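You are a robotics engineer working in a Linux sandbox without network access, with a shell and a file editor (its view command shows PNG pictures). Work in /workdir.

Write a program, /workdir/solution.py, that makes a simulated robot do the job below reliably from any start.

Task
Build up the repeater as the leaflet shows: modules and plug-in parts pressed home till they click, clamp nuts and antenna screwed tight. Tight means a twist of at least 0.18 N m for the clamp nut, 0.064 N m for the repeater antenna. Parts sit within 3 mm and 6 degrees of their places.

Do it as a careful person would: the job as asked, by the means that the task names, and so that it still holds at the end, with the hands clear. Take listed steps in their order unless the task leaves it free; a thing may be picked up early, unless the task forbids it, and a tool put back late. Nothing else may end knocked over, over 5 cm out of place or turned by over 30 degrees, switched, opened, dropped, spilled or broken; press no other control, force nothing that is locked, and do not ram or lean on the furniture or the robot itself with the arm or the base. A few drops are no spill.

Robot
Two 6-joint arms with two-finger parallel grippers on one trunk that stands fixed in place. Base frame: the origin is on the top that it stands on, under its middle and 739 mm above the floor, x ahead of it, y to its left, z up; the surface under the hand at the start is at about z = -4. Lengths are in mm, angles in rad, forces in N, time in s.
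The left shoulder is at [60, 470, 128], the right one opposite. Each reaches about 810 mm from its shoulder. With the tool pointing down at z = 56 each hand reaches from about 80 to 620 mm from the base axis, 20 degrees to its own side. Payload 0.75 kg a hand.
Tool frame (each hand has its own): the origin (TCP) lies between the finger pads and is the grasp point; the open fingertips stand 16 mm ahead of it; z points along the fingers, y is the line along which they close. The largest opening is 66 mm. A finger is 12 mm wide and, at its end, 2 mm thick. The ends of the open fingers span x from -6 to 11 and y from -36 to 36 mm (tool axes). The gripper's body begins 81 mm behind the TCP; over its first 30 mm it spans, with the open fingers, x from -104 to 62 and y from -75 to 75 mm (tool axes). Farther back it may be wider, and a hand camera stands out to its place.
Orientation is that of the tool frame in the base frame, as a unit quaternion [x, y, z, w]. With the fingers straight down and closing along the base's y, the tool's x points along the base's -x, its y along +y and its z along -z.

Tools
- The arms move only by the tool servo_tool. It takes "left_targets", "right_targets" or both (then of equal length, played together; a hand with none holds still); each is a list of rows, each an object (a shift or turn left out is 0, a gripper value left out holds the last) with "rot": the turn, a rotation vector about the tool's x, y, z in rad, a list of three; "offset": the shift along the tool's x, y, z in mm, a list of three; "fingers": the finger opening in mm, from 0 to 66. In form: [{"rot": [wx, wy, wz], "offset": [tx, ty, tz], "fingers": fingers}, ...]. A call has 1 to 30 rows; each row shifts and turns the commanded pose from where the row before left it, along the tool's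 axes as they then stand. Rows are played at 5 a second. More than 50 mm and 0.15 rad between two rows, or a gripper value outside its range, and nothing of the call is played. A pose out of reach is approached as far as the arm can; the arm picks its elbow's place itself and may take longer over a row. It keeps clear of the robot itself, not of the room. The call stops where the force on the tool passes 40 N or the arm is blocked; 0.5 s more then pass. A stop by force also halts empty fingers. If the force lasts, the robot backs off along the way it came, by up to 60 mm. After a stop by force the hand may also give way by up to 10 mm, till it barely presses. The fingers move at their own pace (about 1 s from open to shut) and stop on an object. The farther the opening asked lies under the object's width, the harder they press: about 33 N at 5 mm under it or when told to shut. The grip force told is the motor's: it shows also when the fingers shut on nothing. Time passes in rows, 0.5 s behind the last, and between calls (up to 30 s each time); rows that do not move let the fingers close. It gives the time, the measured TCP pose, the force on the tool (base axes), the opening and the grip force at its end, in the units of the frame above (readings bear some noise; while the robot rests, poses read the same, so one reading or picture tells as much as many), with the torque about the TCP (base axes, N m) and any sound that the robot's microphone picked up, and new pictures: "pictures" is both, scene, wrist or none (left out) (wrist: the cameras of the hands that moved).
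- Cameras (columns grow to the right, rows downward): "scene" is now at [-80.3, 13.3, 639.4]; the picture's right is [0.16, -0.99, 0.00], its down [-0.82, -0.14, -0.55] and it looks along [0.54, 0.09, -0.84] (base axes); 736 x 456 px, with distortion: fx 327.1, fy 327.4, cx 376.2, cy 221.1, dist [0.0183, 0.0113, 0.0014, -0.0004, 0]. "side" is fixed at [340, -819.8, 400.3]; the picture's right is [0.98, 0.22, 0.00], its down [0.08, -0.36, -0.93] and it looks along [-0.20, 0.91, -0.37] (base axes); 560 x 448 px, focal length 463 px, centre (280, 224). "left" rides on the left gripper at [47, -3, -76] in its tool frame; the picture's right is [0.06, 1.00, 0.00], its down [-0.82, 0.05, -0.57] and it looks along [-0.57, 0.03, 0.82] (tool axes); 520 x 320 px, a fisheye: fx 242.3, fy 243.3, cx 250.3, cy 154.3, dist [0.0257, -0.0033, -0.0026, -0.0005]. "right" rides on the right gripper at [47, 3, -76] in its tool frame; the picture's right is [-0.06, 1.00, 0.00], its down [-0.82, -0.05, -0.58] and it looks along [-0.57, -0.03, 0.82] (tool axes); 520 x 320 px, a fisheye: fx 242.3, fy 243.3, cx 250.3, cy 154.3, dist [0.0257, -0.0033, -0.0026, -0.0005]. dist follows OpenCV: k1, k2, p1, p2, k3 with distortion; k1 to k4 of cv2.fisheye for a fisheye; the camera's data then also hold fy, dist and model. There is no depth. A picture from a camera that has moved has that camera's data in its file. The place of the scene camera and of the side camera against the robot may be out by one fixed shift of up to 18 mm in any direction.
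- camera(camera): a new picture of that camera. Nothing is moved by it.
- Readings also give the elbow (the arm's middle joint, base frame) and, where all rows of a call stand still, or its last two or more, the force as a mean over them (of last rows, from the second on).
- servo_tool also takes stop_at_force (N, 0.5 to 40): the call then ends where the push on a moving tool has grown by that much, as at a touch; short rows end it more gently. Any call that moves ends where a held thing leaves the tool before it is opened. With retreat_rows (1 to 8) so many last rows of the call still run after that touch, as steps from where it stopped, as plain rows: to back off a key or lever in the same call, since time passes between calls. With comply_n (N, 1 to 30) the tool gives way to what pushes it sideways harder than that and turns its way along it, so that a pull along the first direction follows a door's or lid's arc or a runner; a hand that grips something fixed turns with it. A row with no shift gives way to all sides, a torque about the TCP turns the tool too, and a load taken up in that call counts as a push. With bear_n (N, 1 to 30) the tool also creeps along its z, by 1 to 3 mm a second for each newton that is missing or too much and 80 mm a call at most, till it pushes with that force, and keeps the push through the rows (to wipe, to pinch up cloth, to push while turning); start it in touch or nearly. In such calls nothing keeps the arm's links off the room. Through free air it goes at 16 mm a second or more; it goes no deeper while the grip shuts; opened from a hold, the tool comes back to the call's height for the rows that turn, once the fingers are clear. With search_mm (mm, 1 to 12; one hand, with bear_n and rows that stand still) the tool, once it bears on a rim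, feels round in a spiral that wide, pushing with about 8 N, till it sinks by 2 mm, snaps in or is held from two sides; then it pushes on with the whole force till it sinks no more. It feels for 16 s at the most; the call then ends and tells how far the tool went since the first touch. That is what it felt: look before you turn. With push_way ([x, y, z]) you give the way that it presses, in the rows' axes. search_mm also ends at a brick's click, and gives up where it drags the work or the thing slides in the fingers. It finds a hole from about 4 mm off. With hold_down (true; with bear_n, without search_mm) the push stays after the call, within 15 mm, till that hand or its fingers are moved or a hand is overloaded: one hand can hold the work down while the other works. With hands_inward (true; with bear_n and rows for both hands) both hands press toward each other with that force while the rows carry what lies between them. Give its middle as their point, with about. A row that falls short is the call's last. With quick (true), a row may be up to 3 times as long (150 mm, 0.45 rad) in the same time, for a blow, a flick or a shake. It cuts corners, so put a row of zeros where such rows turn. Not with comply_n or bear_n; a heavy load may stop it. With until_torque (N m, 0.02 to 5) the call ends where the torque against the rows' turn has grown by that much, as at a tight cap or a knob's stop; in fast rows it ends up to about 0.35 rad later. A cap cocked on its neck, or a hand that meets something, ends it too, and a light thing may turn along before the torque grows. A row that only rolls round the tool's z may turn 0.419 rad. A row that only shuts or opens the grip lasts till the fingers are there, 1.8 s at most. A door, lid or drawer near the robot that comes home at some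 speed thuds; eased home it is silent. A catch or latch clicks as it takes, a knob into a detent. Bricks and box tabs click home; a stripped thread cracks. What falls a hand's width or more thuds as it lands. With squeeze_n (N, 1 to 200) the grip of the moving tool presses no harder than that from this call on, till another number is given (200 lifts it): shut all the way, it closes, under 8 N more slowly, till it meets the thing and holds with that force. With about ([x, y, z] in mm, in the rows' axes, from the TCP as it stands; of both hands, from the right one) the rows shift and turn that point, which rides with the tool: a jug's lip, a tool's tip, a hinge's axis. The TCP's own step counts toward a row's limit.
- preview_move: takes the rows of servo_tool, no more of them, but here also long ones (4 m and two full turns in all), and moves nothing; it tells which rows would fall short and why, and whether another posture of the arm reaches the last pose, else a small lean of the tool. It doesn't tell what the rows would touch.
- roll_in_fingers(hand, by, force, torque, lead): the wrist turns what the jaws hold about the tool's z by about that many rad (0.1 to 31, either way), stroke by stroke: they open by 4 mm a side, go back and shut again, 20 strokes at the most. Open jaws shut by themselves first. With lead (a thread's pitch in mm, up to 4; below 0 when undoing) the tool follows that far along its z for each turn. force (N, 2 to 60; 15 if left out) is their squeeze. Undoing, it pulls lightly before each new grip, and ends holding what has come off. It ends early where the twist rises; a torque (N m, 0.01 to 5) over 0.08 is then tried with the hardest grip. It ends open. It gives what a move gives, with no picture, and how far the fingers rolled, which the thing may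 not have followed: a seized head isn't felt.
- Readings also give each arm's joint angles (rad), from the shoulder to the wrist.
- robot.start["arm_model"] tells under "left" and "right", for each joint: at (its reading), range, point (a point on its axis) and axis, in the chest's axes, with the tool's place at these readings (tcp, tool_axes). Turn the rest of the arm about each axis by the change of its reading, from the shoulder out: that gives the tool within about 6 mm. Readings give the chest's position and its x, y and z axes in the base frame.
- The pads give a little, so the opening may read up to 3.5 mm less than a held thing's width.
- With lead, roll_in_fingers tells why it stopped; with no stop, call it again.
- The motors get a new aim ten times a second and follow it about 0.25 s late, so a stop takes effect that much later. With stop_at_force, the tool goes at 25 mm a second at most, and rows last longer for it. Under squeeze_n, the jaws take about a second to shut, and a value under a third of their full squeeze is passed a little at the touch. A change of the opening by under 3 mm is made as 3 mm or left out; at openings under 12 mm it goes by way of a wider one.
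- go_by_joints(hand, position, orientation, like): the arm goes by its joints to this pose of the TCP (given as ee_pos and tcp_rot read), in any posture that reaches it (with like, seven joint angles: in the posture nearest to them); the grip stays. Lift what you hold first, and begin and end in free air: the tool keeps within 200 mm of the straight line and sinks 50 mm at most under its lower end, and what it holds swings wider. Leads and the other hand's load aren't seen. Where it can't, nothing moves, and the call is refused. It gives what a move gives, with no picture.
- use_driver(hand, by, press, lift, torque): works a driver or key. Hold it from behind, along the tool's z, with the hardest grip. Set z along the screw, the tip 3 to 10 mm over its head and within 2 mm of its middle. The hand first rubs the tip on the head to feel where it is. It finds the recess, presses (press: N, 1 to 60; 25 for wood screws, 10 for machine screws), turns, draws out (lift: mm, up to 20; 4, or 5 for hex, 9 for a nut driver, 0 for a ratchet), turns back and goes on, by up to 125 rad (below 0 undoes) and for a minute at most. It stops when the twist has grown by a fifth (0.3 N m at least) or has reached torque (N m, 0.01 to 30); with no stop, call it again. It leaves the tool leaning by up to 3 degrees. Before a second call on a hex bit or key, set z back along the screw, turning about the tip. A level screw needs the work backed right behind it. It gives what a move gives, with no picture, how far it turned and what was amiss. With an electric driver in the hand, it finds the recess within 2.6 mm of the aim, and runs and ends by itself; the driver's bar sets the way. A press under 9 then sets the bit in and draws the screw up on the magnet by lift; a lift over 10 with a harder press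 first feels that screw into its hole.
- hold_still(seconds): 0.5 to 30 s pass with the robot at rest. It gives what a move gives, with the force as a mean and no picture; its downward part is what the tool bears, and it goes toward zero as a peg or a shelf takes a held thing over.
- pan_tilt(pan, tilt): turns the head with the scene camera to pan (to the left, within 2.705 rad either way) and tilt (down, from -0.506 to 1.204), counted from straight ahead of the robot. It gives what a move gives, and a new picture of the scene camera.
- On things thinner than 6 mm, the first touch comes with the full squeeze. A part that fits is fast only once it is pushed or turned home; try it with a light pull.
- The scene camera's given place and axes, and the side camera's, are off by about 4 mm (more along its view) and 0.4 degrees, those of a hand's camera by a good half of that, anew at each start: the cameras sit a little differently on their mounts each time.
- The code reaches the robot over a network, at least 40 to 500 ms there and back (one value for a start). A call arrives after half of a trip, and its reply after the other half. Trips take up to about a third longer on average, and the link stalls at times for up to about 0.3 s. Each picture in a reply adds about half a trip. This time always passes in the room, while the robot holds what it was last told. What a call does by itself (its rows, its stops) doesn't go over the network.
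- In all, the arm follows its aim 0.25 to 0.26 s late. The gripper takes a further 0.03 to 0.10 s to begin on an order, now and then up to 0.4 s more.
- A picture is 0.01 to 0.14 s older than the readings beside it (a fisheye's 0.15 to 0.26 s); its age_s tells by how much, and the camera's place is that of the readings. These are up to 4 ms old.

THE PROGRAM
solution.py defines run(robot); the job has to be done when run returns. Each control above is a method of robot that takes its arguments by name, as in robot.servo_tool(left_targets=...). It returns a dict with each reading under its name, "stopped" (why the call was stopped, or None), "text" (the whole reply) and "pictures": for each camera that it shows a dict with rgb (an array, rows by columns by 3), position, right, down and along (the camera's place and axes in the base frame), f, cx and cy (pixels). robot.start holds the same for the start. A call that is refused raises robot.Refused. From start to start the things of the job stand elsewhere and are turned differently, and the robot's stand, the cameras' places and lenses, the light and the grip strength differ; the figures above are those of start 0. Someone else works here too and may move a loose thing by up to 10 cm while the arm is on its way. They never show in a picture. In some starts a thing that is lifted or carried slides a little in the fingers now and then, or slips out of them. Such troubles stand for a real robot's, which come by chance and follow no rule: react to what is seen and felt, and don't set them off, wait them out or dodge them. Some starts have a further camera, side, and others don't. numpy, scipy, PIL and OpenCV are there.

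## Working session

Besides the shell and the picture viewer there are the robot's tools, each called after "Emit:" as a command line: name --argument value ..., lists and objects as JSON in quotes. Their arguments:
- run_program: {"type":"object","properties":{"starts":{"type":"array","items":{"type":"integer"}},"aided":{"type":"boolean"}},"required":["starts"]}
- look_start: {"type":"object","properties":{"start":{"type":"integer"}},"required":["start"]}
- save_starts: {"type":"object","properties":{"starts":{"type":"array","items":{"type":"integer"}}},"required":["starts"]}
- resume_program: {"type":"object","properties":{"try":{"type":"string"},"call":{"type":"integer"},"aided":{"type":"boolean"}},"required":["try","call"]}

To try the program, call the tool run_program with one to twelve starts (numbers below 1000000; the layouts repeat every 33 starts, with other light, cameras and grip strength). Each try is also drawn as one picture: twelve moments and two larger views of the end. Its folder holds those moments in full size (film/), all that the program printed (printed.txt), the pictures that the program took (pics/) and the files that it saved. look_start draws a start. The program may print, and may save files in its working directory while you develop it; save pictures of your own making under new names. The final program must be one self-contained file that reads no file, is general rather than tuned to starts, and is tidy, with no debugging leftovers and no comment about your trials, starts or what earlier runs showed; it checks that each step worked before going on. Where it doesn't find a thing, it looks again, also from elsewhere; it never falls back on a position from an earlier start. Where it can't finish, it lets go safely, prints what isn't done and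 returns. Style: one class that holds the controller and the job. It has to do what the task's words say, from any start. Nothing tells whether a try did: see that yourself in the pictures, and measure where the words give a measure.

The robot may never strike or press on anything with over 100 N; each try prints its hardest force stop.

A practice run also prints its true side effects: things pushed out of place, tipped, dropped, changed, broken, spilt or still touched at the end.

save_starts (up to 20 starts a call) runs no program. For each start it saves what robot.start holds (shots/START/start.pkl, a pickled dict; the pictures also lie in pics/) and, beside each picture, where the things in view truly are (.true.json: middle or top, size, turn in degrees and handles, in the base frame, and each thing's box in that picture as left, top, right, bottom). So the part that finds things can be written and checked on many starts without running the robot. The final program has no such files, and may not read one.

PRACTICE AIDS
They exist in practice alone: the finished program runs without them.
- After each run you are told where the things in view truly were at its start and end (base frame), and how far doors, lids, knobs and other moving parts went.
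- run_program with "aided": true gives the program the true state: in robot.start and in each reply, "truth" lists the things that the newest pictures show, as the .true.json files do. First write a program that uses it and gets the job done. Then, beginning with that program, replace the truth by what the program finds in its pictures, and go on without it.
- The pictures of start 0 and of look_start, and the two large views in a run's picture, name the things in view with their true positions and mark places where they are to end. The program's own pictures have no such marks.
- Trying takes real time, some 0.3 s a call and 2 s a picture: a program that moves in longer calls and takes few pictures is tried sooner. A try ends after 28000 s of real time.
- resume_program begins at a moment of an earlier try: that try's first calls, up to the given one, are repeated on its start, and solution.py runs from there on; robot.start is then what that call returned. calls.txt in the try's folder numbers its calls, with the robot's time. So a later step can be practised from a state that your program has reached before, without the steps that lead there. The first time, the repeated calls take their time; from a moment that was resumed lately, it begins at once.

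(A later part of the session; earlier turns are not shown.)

```bash
cd /workdir; cat dev/spy.py
```

```text
# ---- dev instrumentation
exec(open('/workdir/dev/tools.py').read())
SPY=Record(job=None,n=0,f=None,ctx='')
def say(*a): SPY.job.robot.say(*[np.round(x,1) if isinstance(x,np.ndarray) and x.size>2 else x for x in a])
def keep(tag,**k):
    if SPY.f is None:SPY.f=open('spy.pkl','wb');os.makedirs('ov',exist_ok=True)
    j=SPY.job;pickle.dump((tag,j.robot.n,dict(k,parts=[(p.pose,p.seated) for p in j.parts],state=j.state)),SPY.f);SPY.f.flush()
def overlay(tag,sights):
    os.makedirs('ov',exist_ok=True);cv2.imwrite(f'ov/{SPY.job.robot.n:04d}_{tag.replace(" ","_")}.jpg',draw(sights,2,text=f'{os.getcwd().split("start")[-1]}#{SPY.job.robot.n} {tag}'),[1,80])
def B(p,T=None): return place(inverse(SPY.job.bench()),place(p.pose if T is None else T,p.middle)).round()
def _wrap():
    global refit,recognise,fit,find_grip
    r0,c0,f0,h0=refit,recognise,fit,find_grip
    D=lambda part,a,b:step_of(inverse(a@shift(*part.middle))@b@shift(*part.middle))*U
    def fit(*a,**k):
        r=f0(*a,**k);SPY.fit=r;return r
    def refit(views,part,pose,spread,hiders=(),tries=2):
        r=r0(views,part,pose,spread,hiders,tries);who=sys._getframe(1).f_code.co_name;view=views[-1]
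        if who not in('<genexpr>','<listcomp>','best_of','recognise','find_grip','check_neighbours','find_seat'):
            say(f' {who} {r.share:.2f}/{r.sought.sum():.0f}',D(part,pose,r.pose) if who=='pick' else step_of(inverse(SPY.job.chassis()@part.seat)@r.pose)*U)
            overlay(who,[sight_of(view,part.model,r.pose,hiders=hiders)]);keep(who,view=slim(view),name=part.name,pose=pose,out=r.pose,spread=spread)
        elif who=='find_seat' and r.share<.7:say(f' host {r.share:.2f}/{r.sought.sum():.0f}',D(part,pose,r.pose))
        elif who=='check_neighbours' and r.share<.55 and r.sought[0]>20:say(f' neighbour {part.name} {r.share:.2f}/{r.sought.sum():.0f}')
        return r
    def find_grip(view,part,tool,grips,expected):
        r,sl=h0(view,part,tool,grips,expected);grip=grips[-1];d=D(part,tool@grip,r.pose);say(f' {"SLID" if sl else "grip"} {r.share:.2f}/{r.sought.sum():.0f}',d)
        overlay('grip',[sight_of(view,part.model,r.pose)]);keep('grip',view=slim(view),name=part.name,tool=tool,grip=grip,expected=expected,out=r.pose);return r,sl
    def recognise(views,part,feet,reach,hiders=(),guesses=()):
        r=c0(views,part,feet,reach,hiders,guesses);view=views[-1]
        if sys._getframe(1).f_code.co_name=='inspect':
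            say(f' inspect {part.name} {view.hand} {r.belief:.2f}',r.sure,B(part,r.pose),r.pose[2,:3],r.shares.round(2).tolist());overlay('rec',[sight_of(view,part.model,r.pose,hiders=hiders)])
            keep('rec',view=slim(view),looks=len(views),name=part.name,feet=feet,reach=reach,out=r.pose,guesses=guesses)
        else:SPY.tried.setdefault(part.name,[]).append(r)
        return r
    J=RepeaterJob;g0=J.register
    def register(s,view,*a,**k):
        p=view.pose;ok=g0(s,view,*a,**k);r=SPY.fit
        say(' register',ok if r.sought.sum()>70 else 'True-few',r.shares.round(2).tolist(),r.sought.round().tolist(),difference(view.pose,p)*U,s.state[28:]*([1,1,57.3]*2));return ok
    J.register=register
    s0=J.search
    def search(s,parts,views):
        SPY.tried={};keep('search',views=[slim(v) for v in views],name=[p.name for p in parts],a=[p.ruled_out for p in parts]);old=[p.pose for p in parts];s0(s,parts,views)
        for p,o in zip(parts,old):
            if len(parts)==1 or o is None or p.pose is None or norm(B(p)-B(p,o))>15:say(' found' if len(parts)>1 else 'SEARCH',p.name,None if p.pose is None else B(p),' '.join(f'{r.belief:.2f}'[1:]+'*'*(r.pose is p.pose) for r in SPY.tried.get(p.name,[])))
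    J.search=search
    p0=J.plan
    def plan(s,part,*a,**k):
        snapshot(s);m=p0(s,part,*a,**k)
        if m is None:return say('NOPLAN',part.name)
        tl=lambda T:np.degrees(np.arccos(-T[2,2]))*np.sign(T[2,0]+1e-6);end=s.chassis()@part.seat@m.twin if m.stop is None else m.stop
        say(f'PLAN {part.name} {m.hand} w{m.width:.0f} c{m.cost:.1f} g{part.grasps.costs[m.index]:.1f} {tl(part.pose@m.grasp):.0f}>{tl(end@m.grasp):.0f}','seat' if m.stop is None else B(part,m.stop));return m
    J.plan=plan
    def tell(name):
        f=getattr(J,name)
        def g(s,*a,**k):
            say('CALL',name);r=f(s,*a,**k)
            if name=='plan_drag':say(' way',r.hand,r.way,r.pose[2,:3])
            return r
        setattr(J,name,g)
    for name in('plan_drag','lay_down','survey'):tell(name)
    f1=J.fingers
    def fingers(s,hand,w,**k):
        T=s.tool(hand);f1(s,hand,w,**k)
        if sys._getframe(1).f_code.co_name!='stroke':say(f' fingers {w:.0f} ->',s.opening(hand),'off',difference(T,tool_at(hand,s.goals[hand]))[:3],'moved',difference(s.tool(hand),T)[:3],s.reading[hand+'_grasp_force'])
    J.fingers=fingers
    m0=J.landing
    def landing(s,part,hand,rim):
        m=m0(s,part,hand,rim);L=sys._getframe(1).f_locals
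        say('miss',step_of(inverse(m.seat)@s.tool(hand)@s.grip)*U,F(s,hand),'IN' if m.entered else 'out','aim',L['aim'].round(1),'lag',(s.lag(hand)[:3]@m.seat[:3,:3]));return m
    J.landing=landing
    l0=J.glide
    def glide(s,hand,pose,*a,**k):
        l0(s,hand,pose,*a,**k);f=sys._getframe(1)
        if f.f_code.co_name=='push_home':say(' push' if s.held else ' press',hand,k['push'],difference(s.tool(hand),f.f_locals['pose'])[:3],F(s,hand))
        if f.f_code.co_name=='drag':say(' drag',s.lag(hand)[:3],F(s,hand))
    J.glide=glide
    t0=J.settle
    def settle(s,hand):
        if norm(s.lag(hand)[:3])>2.5:say(' settle',s.lag(hand)[:3],F(s,hand))
        t0(s,hand)
    J.settle=settle
    i0=J.attempt
    def attempt(s,what,step,*a):
        snapshot(s);say('BEGIN',what);r=i0(s,what,step,*a);say('DONE' if r else 'GAVE UP',what)
        return r
    J.attempt=attempt
    k0=J.stroke
    def stroke(s,part,hand,pose,angle,*a,**k):
        r=k0(s,part,hand,pose,angle,*a,**k);say(f' stroke {angle} {k.get("until_torque",0):.2f}',r,SPY.roll[-2]);return r
    J.stroke=stroke;k1=J.roll;SPY.roll=[]
    def roll(s,hand,angle,**k):
        q=s.joints(hand)[5];g=tool_at(hand,s.goals[hand]);k1(s,hand,angle,**k);SPY.roll.append(f'{s.joints(hand)[5]-q:.2f} {difference(s.tool(hand),g)[:3].round(1)} {F(s,hand)} {s.reading[hand+"_wrist_torque"][2]} {s.opening(hand)} {s.reading[hand+"_grasp_force"]}')
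    J.roll=roll
_wrap()
def F(j,h): return np.array(j.reading.get(h+'_mean force') or j.reading[h+'_contact_force'])
def snapshot(j):
    d={k:v for k,v in vars(j).items() if k not in('robot','reading','parts','held','views')};d['parts']=[{k:v for k,v in vars(p).items() if k in('pose','seated','trace')} for p in j.parts]
    d['held']=[p is j.held for p in j.parts];os.makedirs('snap',exist_ok=True);pickle.dump(d,open(f'snap/{j.robot.n}.pkl','wb'))
def print(*a,**k):
    import builtins
    if 'file' in k:return builtins.print(*a,**k)
    t=' '.join(map(str,a));e=sys.exc_info()[1]
    if e is not None:
        t=t.split(', attempt')[0]+' '+str(e).split('): ')[-1][:42]
        if not isinstance(e,RuntimeError):say('CRASH',traceback.format_exc());t='CRASH '+t
    say('MISHAP' if e else 'PRINT',t);builtins.print(f'#{SPY.job.robot.n}',t)
def run(robot):
    robot=Rec(robot);j=SPY.job=RepeaterJob(robot)
    if not RESUME:return j.build()
    restore(j,RESUME)
    for p in j.parts:
        if not p.seated and (not j.attempt(p.name,j.install,p) or p.name==UNTIL):break
    j.attempt('withdrawing',j.withdraw)
RESUME=UNTIL=None
```

```bash
cd /workdir && cat src/p0_head.py src/p1_geometry.py src/p2_arm.py src/p4_things.py src/p5_kit.py
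```

```text
"""Builds up the repeater as its leaflet shows.

Every thing is found by fitting the edges of a model of it to the pictures.
The same fits calibrate the arms and tell how a part sits in the fingers.
Lengths are in mm, angles in rad, forces in N; poses are 4 x 4 matrices.
"""
import itertools
from types import SimpleNamespace as Record

import cv2
import numpy as np
from scipy import ndimage
from scipy.sparse import csgraph
from scipy.spatial.transform import Rotation


# ---------------------------------------------------------------- geometry

DEG = np.pi / 180
EX, EY, EZ = np.eye(3)


def unit(v):
    return v / (np.linalg.norm(v, axis=-1, keepdims=True) + 1e-12)


def dot(a, b):
    return (a * b).sum(-1)


def norm(v):
    return np.linalg.norm(v, axis=-1)


def wrap(angle, period=2 * np.pi):
    return (angle + period / 2) % period - period / 2


def shift(x=0.0, y=0.0, z=0.0):
    """A pose, or an array of them, that is shifted and not turned."""
    pose = np.zeros(np.broadcast(x, y, z).shape + (4, 4)) + np.eye(4)
    pose[..., 0, 3], pose[..., 1, 3], pose[..., 2, 3] = x, y, z
    return pose


def turn(axis, angle):
    """A pose, or an array of them, that is turned about the axis "x", "y" or "z"."""
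    i, j = {"x": (1, 2), "y": (2, 0), "z": (0, 1)}[axis]
    pose = np.zeros(np.shape(angle) + (4, 4)) + np.eye(4)
    pose[..., i, i] = pose[..., j, j] = np.cos(angle)
    pose[..., j, i], pose[..., i, j] = np.sin(angle), -np.sin(angle)
    return pose


def pose_of(position, axes):
    pose = np.eye(4)
    pose[:3, :3], pose[:3, 3] = axes, position
    return pose


def inverse(pose):
    return np.linalg.inv(pose)


def motion(step):
    """The pose for a shift and a rotation vector, six numbers in all."""
    return pose_of(step[:3], cv2.Rodrigues(np.array(step[3:6], float))[0])


def step_of(pose):
    """The inverse of motion()."""
    return np.r_[pose[:3, 3], Rotation.from_matrix(pose[:3, :3]).as_rotvec()]


def nudged(pose, step):
    """The pose shifted and turned about its own origin, in the outer axes."""
    return pose_of(pose[:3, 3] + step[:3], motion(step)[:3, :3] @ pose[:3, :3])


def difference(pose, origin):
    """The step for which nudged(origin, step) is the pose."""
    return step_of(pose_of(pose[:3, 3] - origin[:3, 3], pose[:3, :3] @ origin[:3, :3].T))


def between(start, end, stride, swing=0.1):
    """Poses on the straight way from one pose to another, without the first."""
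    step = difference(end, start)
    count = int(max(norm(step[:3]) / stride, norm(step[3:]) / swing)) + 1
    return np.array([nudged(start, step * (k + 1) / count) for k in range(count)])


def place(pose, points):
    """Points of a frame, or of each of an array of frames, in the outer frame."""
    offset = pose[..., :3, 3] if np.ndim(points) == 1 else pose[..., None, :3, 3]
    return np.asarray(points) @ np.swapaxes(pose[..., :3, :3], -1, -2) + offset


def tipped(pose):
    return abs(pose[2, 2]) < 0.85


def heading(vector):
    return np.arctan2(vector[..., 1], vector[..., 0])

# ---------------------------------------------------------------- the arms

SHOULDERS = {"left": np.array([60, 470, 128.0]), "right": np.array([60, -470, 128.0])}
HANDS = list(SHOULDERS)
ELBOW_OFFSET, UPPER_ARM, FOREARM, HAND_LENGTH = 59.55, 300.0, 300.0, 199.75
JOINTS_LOW = np.array([-2.2, -1.5, 0.42, -2.95, 0.3, -2.97])
JOINTS_HIGH = np.array([2.2, 1.17, 2.85, 2.95, 2.15, 2.97])
# With the elbow straighter than this, the hand may truly be far from where it is read.
STRETCHED = 0.7
PARKED = np.array([0, -0.85, 1.9, 0, 1.7, 0])
STIFFNESS = np.array([100, 245, 335, 91, 205, 20]) * 1e3
# A joint trails its aim by this much, and by a share of its sag.
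FRICTION, FRICTION_SHARE = np.array([2.2, 3.3, 3.2, 1.5, 2.7, 2.5]) * 1e-3, 0.53


def arm_frames(hand, joints):
    """The poses of the upper arm, the forearm and the tool."""
    q = np.moveaxis(joints, -1, 0)
    upper = shift(*SHOULDERS[hand]) @ turn("z", q[0]) @ turn("y", q[1])
    fore = upper @ shift(ELBOW_OFFSET, 0, UPPER_ARM) @ turn("y", q[2] - np.pi / 2)
    wrist = fore @ shift(FOREARM) @ turn("x", q[3]) @ turn("y", q[4]) @ turn("x", q[5])
    return upper, fore, wrist @ shift(HAND_LENGTH) @ turn("y", np.pi / 2)


def tool_at(hand, joints):
    return arm_frames(hand, joints)[2]


def joints_for(hand, pose):
    """The joint angles for tool poses; the elbow is out of its range where they are too far."""
    axes = (pose @ turn("y", -np.pi / 2))[..., :3, :3]
    wrist = pose[..., :3, 3] - HAND_LENGTH * axes[..., 0] - SHOULDERS[hand]
    out, up, span, link = norm(wrist[..., :2]), wrist[..., 2], norm(wrist), np.hypot(ELBOW_OFFSET, UPPER_ARM)
    lean = np.arctan2(out, up) - np.arccos(np.clip((link ** 2 + span ** 2 - FOREARM ** 2) / (2 * link * span), -1, 1))
    bend = np.arctan2(out - link * np.sin(lean), up - link * np.cos(lean)) % (2 * np.pi)
    shoulder = lean - np.arctan2(ELBOW_OFFSET, UPPER_ARM)
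    m = (turn("y", np.pi / 2 - bend) @ turn("z", -heading(wrist)))[..., :3, :3] @ axes
    return np.stack([heading(wrist), shoulder, bend - shoulder, np.arctan2(m[..., 1, 0], -m[..., 2, 0]),
                     np.arccos(np.clip(m[..., 0, 0], -1, 1)), np.arctan2(m[..., 0, 1], m[..., 0, 2])], -1)


def leaned(hand, pose):
    """The tool pose, leaned about the fingertips as little as brings it well within reach."""
    pivot = shift(*place(pose, FINGER_TIP)) @ turn("z", heading(pose[:3, 3] - SHOULDERS[hand]))
    poses = pivot @ turn("y", -np.arange(0, 0.4, 0.004)) @ inverse(pivot) @ pose
    return poses[np.argmax(joints_for(hand, poses)[:, 2] > STRETCHED)]


def sag_of(hand, joints, push):
    """How far the soft joints give under the arm's weight, while the fingertips push down with a force."""
    _, fore, tool = arm_frames(hand, joints + 1e-5 * np.eye(7, 6))
    energy = 12.2 * fore[:, 2, 3] + 2660 * fore[:, 2, 0] + 580 * tool[:, 2, 2] - push * place(tool, FINGER_TIP)[:, 2]
    return (energy[6] - energy[:6]) / 1e-5 / STIFFNESS


def joint_room(joints):
    """How far the joint that is nearest to the end of its range is from it."""
    return np.minimum(joints - JOINTS_LOW, JOINTS_HIGH - joints).min(-1)


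def stretch(joints):
    return np.maximum(STRETCHED - joints[..., 2], 0)


def rows_for(change):
    """How many rows a change of the joint angles takes."""
    change = abs(change)
    return np.maximum.reduce([change.sum(-1) / 0.19, change.max(-1) / 0.11, change[..., :3].sum(-1) / 0.09])


def joint_path(start, end):
    """Joint angles from start to end, without the first, in steps that make one row each."""
    return np.linspace(start, end, int(rows_for(end - start)) + 2)[1:]


# Cross-sections of a finger: z, least x, greatest x, and its inner and outer face beyond the opening.
FINGER = np.array([(-75, -25, 24, 7, 21), (-50, -25, 28, 6.5, 21), (-40, -21.5, 23, 5.5, 20),
                   (-14, -12, 16.5, 3, 13), (16.4, -1.1, 8.6, 0, 2.3)])
HAND_CAMERA = np.array([47, 0, -76])
FINGER_TIP, PAD = np.array([3.75, 0, 16.4]), np.array([3.5, 0, 11])
# Balls (x, y, z, radius) that hold the gripper's body, its cameras and the forearm, with room to spare.
HAND_BALLS = np.array([(x, y, -97, 24) for x in (-12, 12) for y in (-64, -32, 0, 32, 64)]
                      + [(50, 0, -89, 20), (-84, -10, -112, 34), (-84, 10, -112, 34), (-40, -22, -122, 30),
                         (-40, 22, -122, 30), (0, 0, -135, 42), (0, 0, -168, 42), (0, 0, -200, 45)])
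FOREARM_BALLS = np.array([(x, 0, 0, 48) for x in range(0, 280, 45)])


def finger_corners(width, levels):
    """The corners of both fingers' cross-sections, by finger, level and corner."""
    low, high, inner, outer = (np.interp(levels, FINGER[:, 0], FINGER[:, k]) for k in range(1, 5))
    return np.array([[np.c_[x, side * (width / 2 + y), levels] for x in (low, high) for y in (inner, outer)]
                     for side in (-1, 1)]).swapaxes(1, 2)


def finger_balls(width):
    corners = finger_corners(width, np.array([16.4, 12, 7, 1, -6, -14, -22, -31, -40, -50, -62, -75]))
    points = np.concatenate([corners, corners[:, :, 1::2].mean(2, keepdims=True)], 2).reshape(-1, 3)
    return np.c_[points, (16.4 - points[:, 2]) * 0.04]


def balls_at(pose, balls):
    centres = place(pose, balls[:, :3])
    return np.concatenate([centres, 0 * centres[..., :1] + balls[:, 3:]], -1)


def clearance(balls, bodies, cap=30.0):
    """For each set of balls its least distance, up to the cap, from the (model, pose) bodies."""
    flat = balls.reshape(-1, 4)
    gaps = np.full(len(flat), cap)
    if not len(flat):
        return np.zeros(balls.shape[:-2])
    low, high = (flat[:, :3] - flat[:, 3:] - cap).T.copy(), (flat[:, :3] + flat[:, 3:] + cap).T.copy()
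    least, most = low.min(1), high.max(1)
    for shape, pose in bodies:
        for box in shape.boxes:
            middle, half = place(pose, (box[0] + box[1]) / 2), (box[1] - box[0]) / 2
            reach = abs(pose[:3, :3]) @ half
            if (least > middle + reach).any() or (most < middle - reach).any():
                continue
            near = np.flatnonzero(low[2] < middle[2] + reach[2])
            for k in (0, 1):
                near = near[(low[k, near] < middle[k] + reach[k]) & (high[k, near] > middle[k] - reach[k])]
            out = abs((flat[near, :3] - middle) @ pose[:3, :3]) - half
            gaps[near] = np.minimum(gaps[near], norm(np.maximum(out, 0)) + np.minimum(out.max(1), 0) - flat[near, 3])
    return gaps.reshape(balls.shape[:-1]).min(-1)

# ---------------------------------------------------------------- the bench and the kit
# The bench's frame and the chassis's lie on the table under the chassis: x to the right, y to the rear.

def at(x, y, z):
    return np.array([x, y, z], float)


BAYS = {"red": -78, "blue": -26, "green": 26, "yellow": 78}
BAY_FLOOR, CHASSIS_TOP, MODULE_TOP, STUD_TOP = 12.0, 40.0, 72.0, 88.3
POST_X, POST_Y, BAR_REST = 116.0, 46.0, 12.0
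SOCKET = at(117.8, -50.1, 50.5)
TRAY_AT = at(300, 10, 18)


def chassis_model():
    pieces = [solid((-136, y - 7, 0), (136, y + 7, CHASSIS_TOP - 0.6)) for y in (-68.5, 67.5)]
    ribs = np.r_[-136, np.add.outer(list(BAYS.values()), (-16.8, 16.8)).ravel(), 136]
    pieces += [solid((a, -75, 0), (b, 75, CHASSIS_TOP - 0.6)) for a, b in ribs.reshape(-1, 2)]
    for paint, x in BAYS.items():
        pieces += [oblong(at(x, -0.9, CHASSIS_TOP - 0.5), 33.7, 122.1, "dark"), oblong(at(x, 0, 13), 8.5, 60.5, "light"),
                   oblong(at(x, -75.6, 32.5), 32.4, 9.1, paint, up=EZ)]
    for x in (-POST_X, POST_X):
        pieces += [disc(at(x, POST_Y, MODULE_TOP + 0.3), 14.1, "light"),
                   solid((x - 6, POST_Y - 6, 0), (x + 6, POST_Y + 6, MODULE_TOP)),
                   solid((x - 2.3, POST_Y - 2.3, 0), (x + 2.3, POST_Y + 2.3, STUD_TOP))]
    return model(*pieces, disc(SOCKET, 18.2, "light"), solid(SOCKET - (8, 8, 12), SOCKET + (8, 8, 0)),
                 solid(SOCKET - (2.5, 2.5, 0), SOCKET + (2.5, 2.5, 9)), solid((-136, -75, 0), (136, 75, BAY_FLOOR - 0.5)))


def tray_model():
    pieces = [oblong(TRAY_AT, 240, 209.8, "light"), solid(TRAY_AT - (120, 105, 18), TRAY_AT + (120, 105, 0))]
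    pieces += [disc(TRAY_AT + (x + dx, -80.1, 0), 6.7, "dark") for x in (-90, -30, 30) for dx in (-17, 17)]
    pieces += [oblong(TRAY_AT + (x, -27, 0), 14.1, 7, "dark") for x in (-90, -30, 30, 90)]
    return model(*pieces, *(oblong(TRAY_AT + (x, 26, 0), 22.2, 5, "dark") for x in (-90, -30)))


def fingers_model(width):
    """The edges of the fingers that their own camera sees against what lies behind."""
    edges = []
    for ends in ([(14.84, 15, -14), (8.58, 2.53, 16.37)], [(8.58, 0, 16.37), (-1.09, 0, 16.38)],
                 [(-1.09, 0, 16.38), (-17.57, 4.48, -30)]):
        ends = np.array(ends) + width / 2 * EY
        edges += [strokes(*pair, 0 * EX, 0 * EX, "dark", spacing=1.5) for pair in (ends, ends[::-1] * (1, -1, 1))]
    return Record(edges=np.vstack(edges), screens=[], mirrors=())


CHASSIS, TRAY = chassis_model(), tray_model()
BAR_PAD = model(solid((-88, -16, -BAR_REST), (88, 16, -1)))
TABLE = model(solid((-1500, -1500, -100), (1500, 1500, 0)))
ROOM = model(solid((-800, -900, 0), (-600, 500, 900)), solid((-800, 362, 0), (1500, 600, 900)))
OTHER_KIT = model(solid((485, -48, 0), (730, 92, 22)), solid((485, -85, 15), (730, 115, 50)),
                  solid((640, -90, 0), (730, 110, 90)), solid((715, -150, 0), (1400, 400, 330)))
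LEAFLET = model(solid((-215, 0, -120), (215, 300, 0)))
LEAFLET_AT = shift(0, 152, 0) @ turn("x", 56 * DEG)
STAND = model(solid((-50, -50, 0), (50, 50, 60)), solid((-25, -58, 0), (25, 58, 45)), solid((-58, -25, 0), (58, 25, 45)),
              solid((-200, -30, 0), (28, 30, 200)), solid((-250, -60, 200), (0, 60, 720)),
              *(solid((-200, y - 106, -20), (60, y + 106, 80)) for y in (-470, 470)))
ARM_BASE = model(*(solid((-x, -y, -20), (x, y, z)) for x, y, z in ((104, 43, 80), (43, 104, 80), (58, 24, 200), (24, 58, 200))))
ARM_BASES = [(ARM_BASE, shift(*shoulder[:2]) @ turn("z", angle)) for shoulder in SHOULDERS.values() for angle in (0, np.pi / 4)]


def pinches(frame, width, points, angles, depths, final=True, cost=0.0):
    """Grasps that close along a frame's y, come from its z turned by an angle, and reach a depth past a point.

    Each row holds the tool's pose in the part's frame, the width, a cost and whether the part can be
    seated from it. Earlier points and depths are preferred.
    """
    rows = []
    for (i, point), angle, (k, depth), flip in itertools.product(enumerate(points), angles, enumerate(depths), (0, np.pi)):
        pose = shift(*point) @ frame @ turn("y", np.pi + angle * DEG) @ turn("z", flip) @ shift(*(depth * EZ - FINGER_TIP))
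        rows.append(np.r_[pose.ravel(), width, cost + 0.35 * i + 0.3 * k, final])
    return np.array(rows)


def fits_hand(shape, rows):
    """Which grasps keep the hand off the part, and the fingertips too when it stands off."""
    poses, body = rows[:, :16].reshape(-1, 4, 4), [(shape, np.eye(4))]
    return ((clearance(balls_at(poses, HAND_BALLS), body) > 8)
            & (clearance(balls_at(poses, finger_balls(rows[0, 16] + 4)), body) > 1)
            & (clearance(balls_at(poses @ shift(z=-STANDOFF), finger_balls(0)), body) > 6))


STANDOFF = 48.0
ACROSS_X, ACROSS_Y, ACROSS_Z = turn("z", np.pi / 2), np.eye(4), turn("x", np.pi / 2)
UPRIGHT, UPSIDE_DOWN = np.eye(4), turn("x", np.pi)
ON_BACK, ON_FRONT = turn("x", -np.pi / 2), turn("x", np.pi / 2)
ON_LEFT, ON_RIGHT = turn("y", -np.pi / 2), turn("y", np.pi / 2)


# By kind: how proud of its seat a part stands till it is made fast, how far it may tilt there,
# and from which side, in its own frame, a camera best sees how it lies.
KINDS = {"module": (11, 0.06, (1, 1.3, 1)), "bar": (2, 0.05, (0.3, 0.5, 1)), "nut": (6, 0.15, (0.4, 0.4, 1)),
         "link": (2, 0.2, (0.5, 1, 0.5)), "fuse": (4.5, 0.4, (0.5, 1, 0.5)), "crystal": (2, 0.25, (0.5, 1, 0.5)),
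         "knob": (2, 0.2, (0.5, 0.5, 1)), "key": (4, 0.15, (0.5, 1, 0.7)), "antenna": (3.5, 0.12, (1, 1, 1))}
FLAT_PLUGS = ("link", "fuse", "crystal", "key")
PLUGS = (*FLAT_PLUGS, "knob")


def part_of(name, kind, paint, shape, seat, depth, grasps, rests, turns, spots=()):
    """A part of the kit: its seat in the chassis's frame, how deep it goes in, and in how many turns it looks alike."""
    low, high = np.min(shape.boxes, (0, 1)), np.max(shape.boxes, (0, 1))
    corners = np.array(list(itertools.product(*zip(low, high))))
    skin = np.array(list(itertools.product(*(np.linspace(a, b, int((b - a) / 16) + 2) for a, b in zip(low, high)))))
    middle, grasps = (low + high) / 2, np.vstack([rows[fits_hand(shape, rows)] for rows in grasps])
    slant = np.arccos(unit(place(grasps[:, :16].reshape(-1, 4, 4), HAND_CAMERA))[:, 2]) / DEG
    views = 0.04 * np.maximum(abs(slant - 34) - 16, 0) + 5 * (slant > 55)
    proud, tilt, side = KINDS[kind]
    return Record(
        proud=proud, tilt=tilt, sides=np.array(list(itertools.product((-1, 1), repeat=3))) * side,
        lift=75.0 if kind == "module" else 40.0,
        name=name, kind=kind, paint=paint, model=shape, seat=shift(*seat), depth=depth, spots=np.reshape(spots, (-1, 7)),
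        middle=middle, size=high - low, top=high[2], balls=np.c_[skin, np.zeros(len(skin))],
        rests=[shift(z=-place(rest, corners - middle)[:, 2].min()) @ rest @ shift(*-middle) for rest in rests],
        twins=turn("z", np.arange(turns) * 2 * np.pi / turns),
        grasps=Record(poses=grasps[:, :16].reshape(-1, 4, 4), widths=grasps[:, 16], costs=grasps[:, 17],
                      final=grasps[:, 18] > 0, views=views),
        tints=[paint], stands=[], holder=None, pose=None, trace=None, sure=False, seated=False, ruled_out=[], misses=0)


def module(name, paint, slot):
    body = block(32, 119.3, 2.5, 59.9, paint, 0.9)
    body.edges = body.edges[body.edges[:, 8] > -0.5]
    at_foot = body.edges[:, 11] < -0.5
    body.edges[at_foot, 9:12] = -body.edges[at_foot, 6:9]
    body.boxes = solid((-16, -60, 0), (16, 60, 60)).boxes
    pieces = [body, oblong(at(0, 32.7, 60), 24.8, 6.3, "dark"), oblong(at(0, -60, 46.1), 29.8, 9.3, "light", up=EZ)]
    pieces += [disc(at(x, -60, z), 4, "light", EZ) for x in (-11, 11) for z in (34.1, 55)]
    pieces += [oblong(at(16 * side, 0, 30), 70.2, 30.3, "light", side * EY, EZ) for side in (-1, 1)]
    pieces += [disc(at(x, LINK_Y, 60), 5.3, "dark") for x in (-9, 9) if abs(BAYS[paint] + x) < 80]
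    pieces += [oblong(at(0, FRONT_Y, 60), *slot, "dark"),
               rod(4.3, (60, 70), "light", y=REAR_Y) if paint == "green" else oblong(at(0, REAR_Y, 60), *slot, "dark")]
    spots = [(x, 60 * side, z, 0, side, 0, side) for x in (-8, -4, 0, 4, 8) for z in (44, 48) for side in (-1, 1)]
    spots += [(x, y, 30 + 30 * side, 0, 0, side, side) for x in (-8, 8) for y in (-38, -25, 0, 25, 42) for side in (-1, 1)]
    grasps = [pinches(ACROSS_X, 32, [(0, 0, 42), (0, -18, 42), (0, 18, 42)], range(-180, 180, 10), [3]),
              pinches(ACROSS_Z, 60, [(0, -4, 30), (0, -30, 30), (0, 34, 30)], range(0, 360, 10), [3, -4], final=False)]
    return part_of(name, "module", paint, model(*pieces), (BAYS[paint], -0.3, BAY_FLOOR), 25.3, grasps,
                   [ON_LEFT, ON_RIGHT, UPRIGHT, UPSIDE_DOWN, ON_BACK, ON_FRONT], 1, spots)


def plug(name, kind, paint, shape, x, y, body, depth):
    """A flat plug-in part; its frame lies under the middle of its body."""
    width, thickness, height = body
    span = height if kind == "link" else height + depth
    grasps = [pinches(ACROSS_X, width, [(0, 0, height - d) for d in (11, 8.5, 6)], np.arange(-135, 136, 7.5), [4, 2, 0]),
              pinches(ACROSS_Y, thickness, [(0, 0, height - 12)], range(-30, 31, 15), [0], cost=0.3),
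              pinches(ACROSS_Y, thickness, [(0, 0, height - 12)], (-90, -60, -45, 45, 60, 90), [0], cost=1.5),
              pinches(ACROSS_Z, span, [(0, 0, height - span / 2)], range(0, 360, 15), [3, 1], final=False, cost=1.5)]
    part = part_of(name, kind, paint, shape, (x, y, MODULE_TOP), depth, grasps, [ON_BACK, ON_LEFT, UPSIDE_DOWN], 2)
    part.rests, part.stands = part.rests[:1], part.rests[1:] + [UPRIGHT]
    return part


def on_faces(thickness, z, width, height, paint):
    """Print or trim on both faces of a flat part."""
    return [oblong(at(0, side * thickness / 2, z), width, height, paint, -side * EX, EZ) for side in (-1, 1)]


def link(name, paint, x):
    shape = model(weighted(block(43.8, 11.7, 0, 19.8, paint, 2.3), 0.5 if paint == "dark" else 1),
                  *(weighted(rod(4.2, (-9.7, 0), "gold", x), 1.5) for x in (-17, 17)),
                  *on_faces(12.1, 11, 20, 6.4, "dark" if paint == "light" else "light"))
    return plug(name, "link", paint, shape, x, LINK_Y, (44, 12, 20), 10)


def fuse(name, y):
    shape = model(block(25.8, 9, 0, 19.9, "beige", 1), block(20.3, 3.7, -8, 1.5, "light", 1.5))
    return plug(name, "fuse", "beige", shape, BAYS["red"], y, (26, 9, 20), 8)


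def crystal(name, paint, bay, y):
    shape = model(block(19.5, 10.3, -0.5, 23.4, paint, 2.5), *on_faces(11.4, 1, 20.7, 2.9, "light"),
                  block(12, 5.7, -8.4, 1, "gold", 1.5), solid((-10, -5.5, 0), (10, 5.5, 2)))
    return plug(name, "crystal", paint, shape, BAYS[bay], y, (20, 11, 24), 8)


def plan_key():
    shape = model(block(18, 9.2, 0, 34.2, "red", 2.5), block(12, 5.7, -8.4, 1, "gold", 1.5))
    part = plug("plan key", "key", "red", shape, BAYS["green"], FRONT_Y, (18, 9, 34), 8)
    part.holder = TRAY_AT + (90, -80, 0)
    return part


def knob():
    grasps = [pinches(ACROSS_X, 20, [(0, 0, 9)], np.arange(-180, 180, 7.5), [4, 1])]
    return part_of("squelch knob", "knob", "dark", model(rod(19.1, (0, 17), "dark")), (BAYS["green"], REAR_Y, MODULE_TOP), 10,
                   grasps, [UPRIGHT, UPSIDE_DOWN, ON_BACK], 24)


def nut(name, x):
    shape = model(disc(at(0, 0, 14), 24.9, "any"), disc(at(0, 0, 14), 6, "dark"), disc(at(0, 0, 4), 24.9, "any", -EY),
                  disc(at(0, 0, 0), 13, "any", -EY), disc(at(0, 0, 0), 6, "dark", -EY),
                  solid((-12.5, -12.5, 4), (12.5, 12.5, 14)), solid((-6, -6, 0), (6, 6, 4)),
                  mirrors=[band(24.9, (4, 14)), band(13, (0, 3.7))])
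    angles = np.arange(-180, 180, 7.5)
    grasps = [pinches(ACROSS_X, 25, [(0, 0, 9)], angles, [3.5, 2]),
              pinches(ACROSS_X, 25, [(0, 0, 9)], angles[abs(np.sin(angles * DEG)) > 0.55], [0], cost=0.6)]
    part = part_of(name, "nut", "light", shape, (x, POST_Y, MODULE_TOP + 10), STUD_TOP - MODULE_TOP - 10, grasps,
                   [UPRIGHT, UPSIDE_DOWN, ON_BACK, ON_FRONT, turn("x", 0.75), turn("x", -0.75)], 24)
    part.rests, part.stands = part.rests[:3], part.rests[3:]
    # Bare metal is light only where it mirrors a lamp.
    part.tints.append("warm")
    return part


def antenna():
    body = rod((15.8, 15, 12.5, 11.7), (0, 24, 38, 84), "dark")
    body.edges = body.edges[body.edges[:, 8] < 0.5]
    shape = model(body, disc(at(0, 0, 84), 11.5, "any"))
    grasps = [pinches(ACROSS_X, 12, [(0, 0, 60), (0, 0, 45)], range(-75, 76, 15), [3])]
    part = part_of("antenna", "antenna", "dark", shape, SOCKET, 9, grasps, [ON_BACK], 24)
    part.stands = [shift(z=-12), *shift(z=-12) @ turn("z", np.arange(0, 360, 60) * DEG) @ turn("x", 0.11)]
    part.holder = TRAY_AT + (90, 80, 0)
    return part


def clamp_bar():
    shape = model(oblong(at(0, 0, 10), 255.5, 15.4, "light"), solid((-128, -8, 0), (128, 8, 10)),
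                  *(disc(at(x, 0, 10), 6.6, "dark") for x in (-POST_X, POST_X)))
    grasps = [pinches(ACROSS_Y, 16, [(0, 0, 5), (-15, 0, 5), (15, 0, 5)], range(-30, 31, 10), [2.5, 1])]
    return part_of("clamp bar", "bar", "light", shape, (0, POST_Y, MODULE_TOP), STUD_TOP - MODULE_TOP, grasps, [UPRIGHT], 2)


LINK_Y, FRONT_Y, REAR_Y = -48, -16, 14


def kit():
    """The parts in the leaflet's order."""
    return [module("power module", "red", (21.4, 4.5)), module("receiver module", "blue", (12.7, 6.1)),
            module("control module", "green", (12.7, 6.1)), module("transmitter module", "yellow", (12.7, 6.1)),
            clamp_bar(), nut("left clamp nut", -POST_X), nut("right clamp nut", POST_X),
            link("orange link", "orange", -52), link("white link", "light", 0), link("black link", "dark", 52),
            fuse("rear fuse", REAR_Y), fuse("front fuse", FRONT_Y),
            crystal("teal crystal", "teal", "blue", REAR_Y), crystal("purple crystal", "purple", "blue", FRONT_Y),
            crystal("brown crystal", "brown", "yellow", REAR_Y), crystal("pink crystal", "pink", "yellow", FRONT_Y),
            knob(), plan_key(), antenna()]
```

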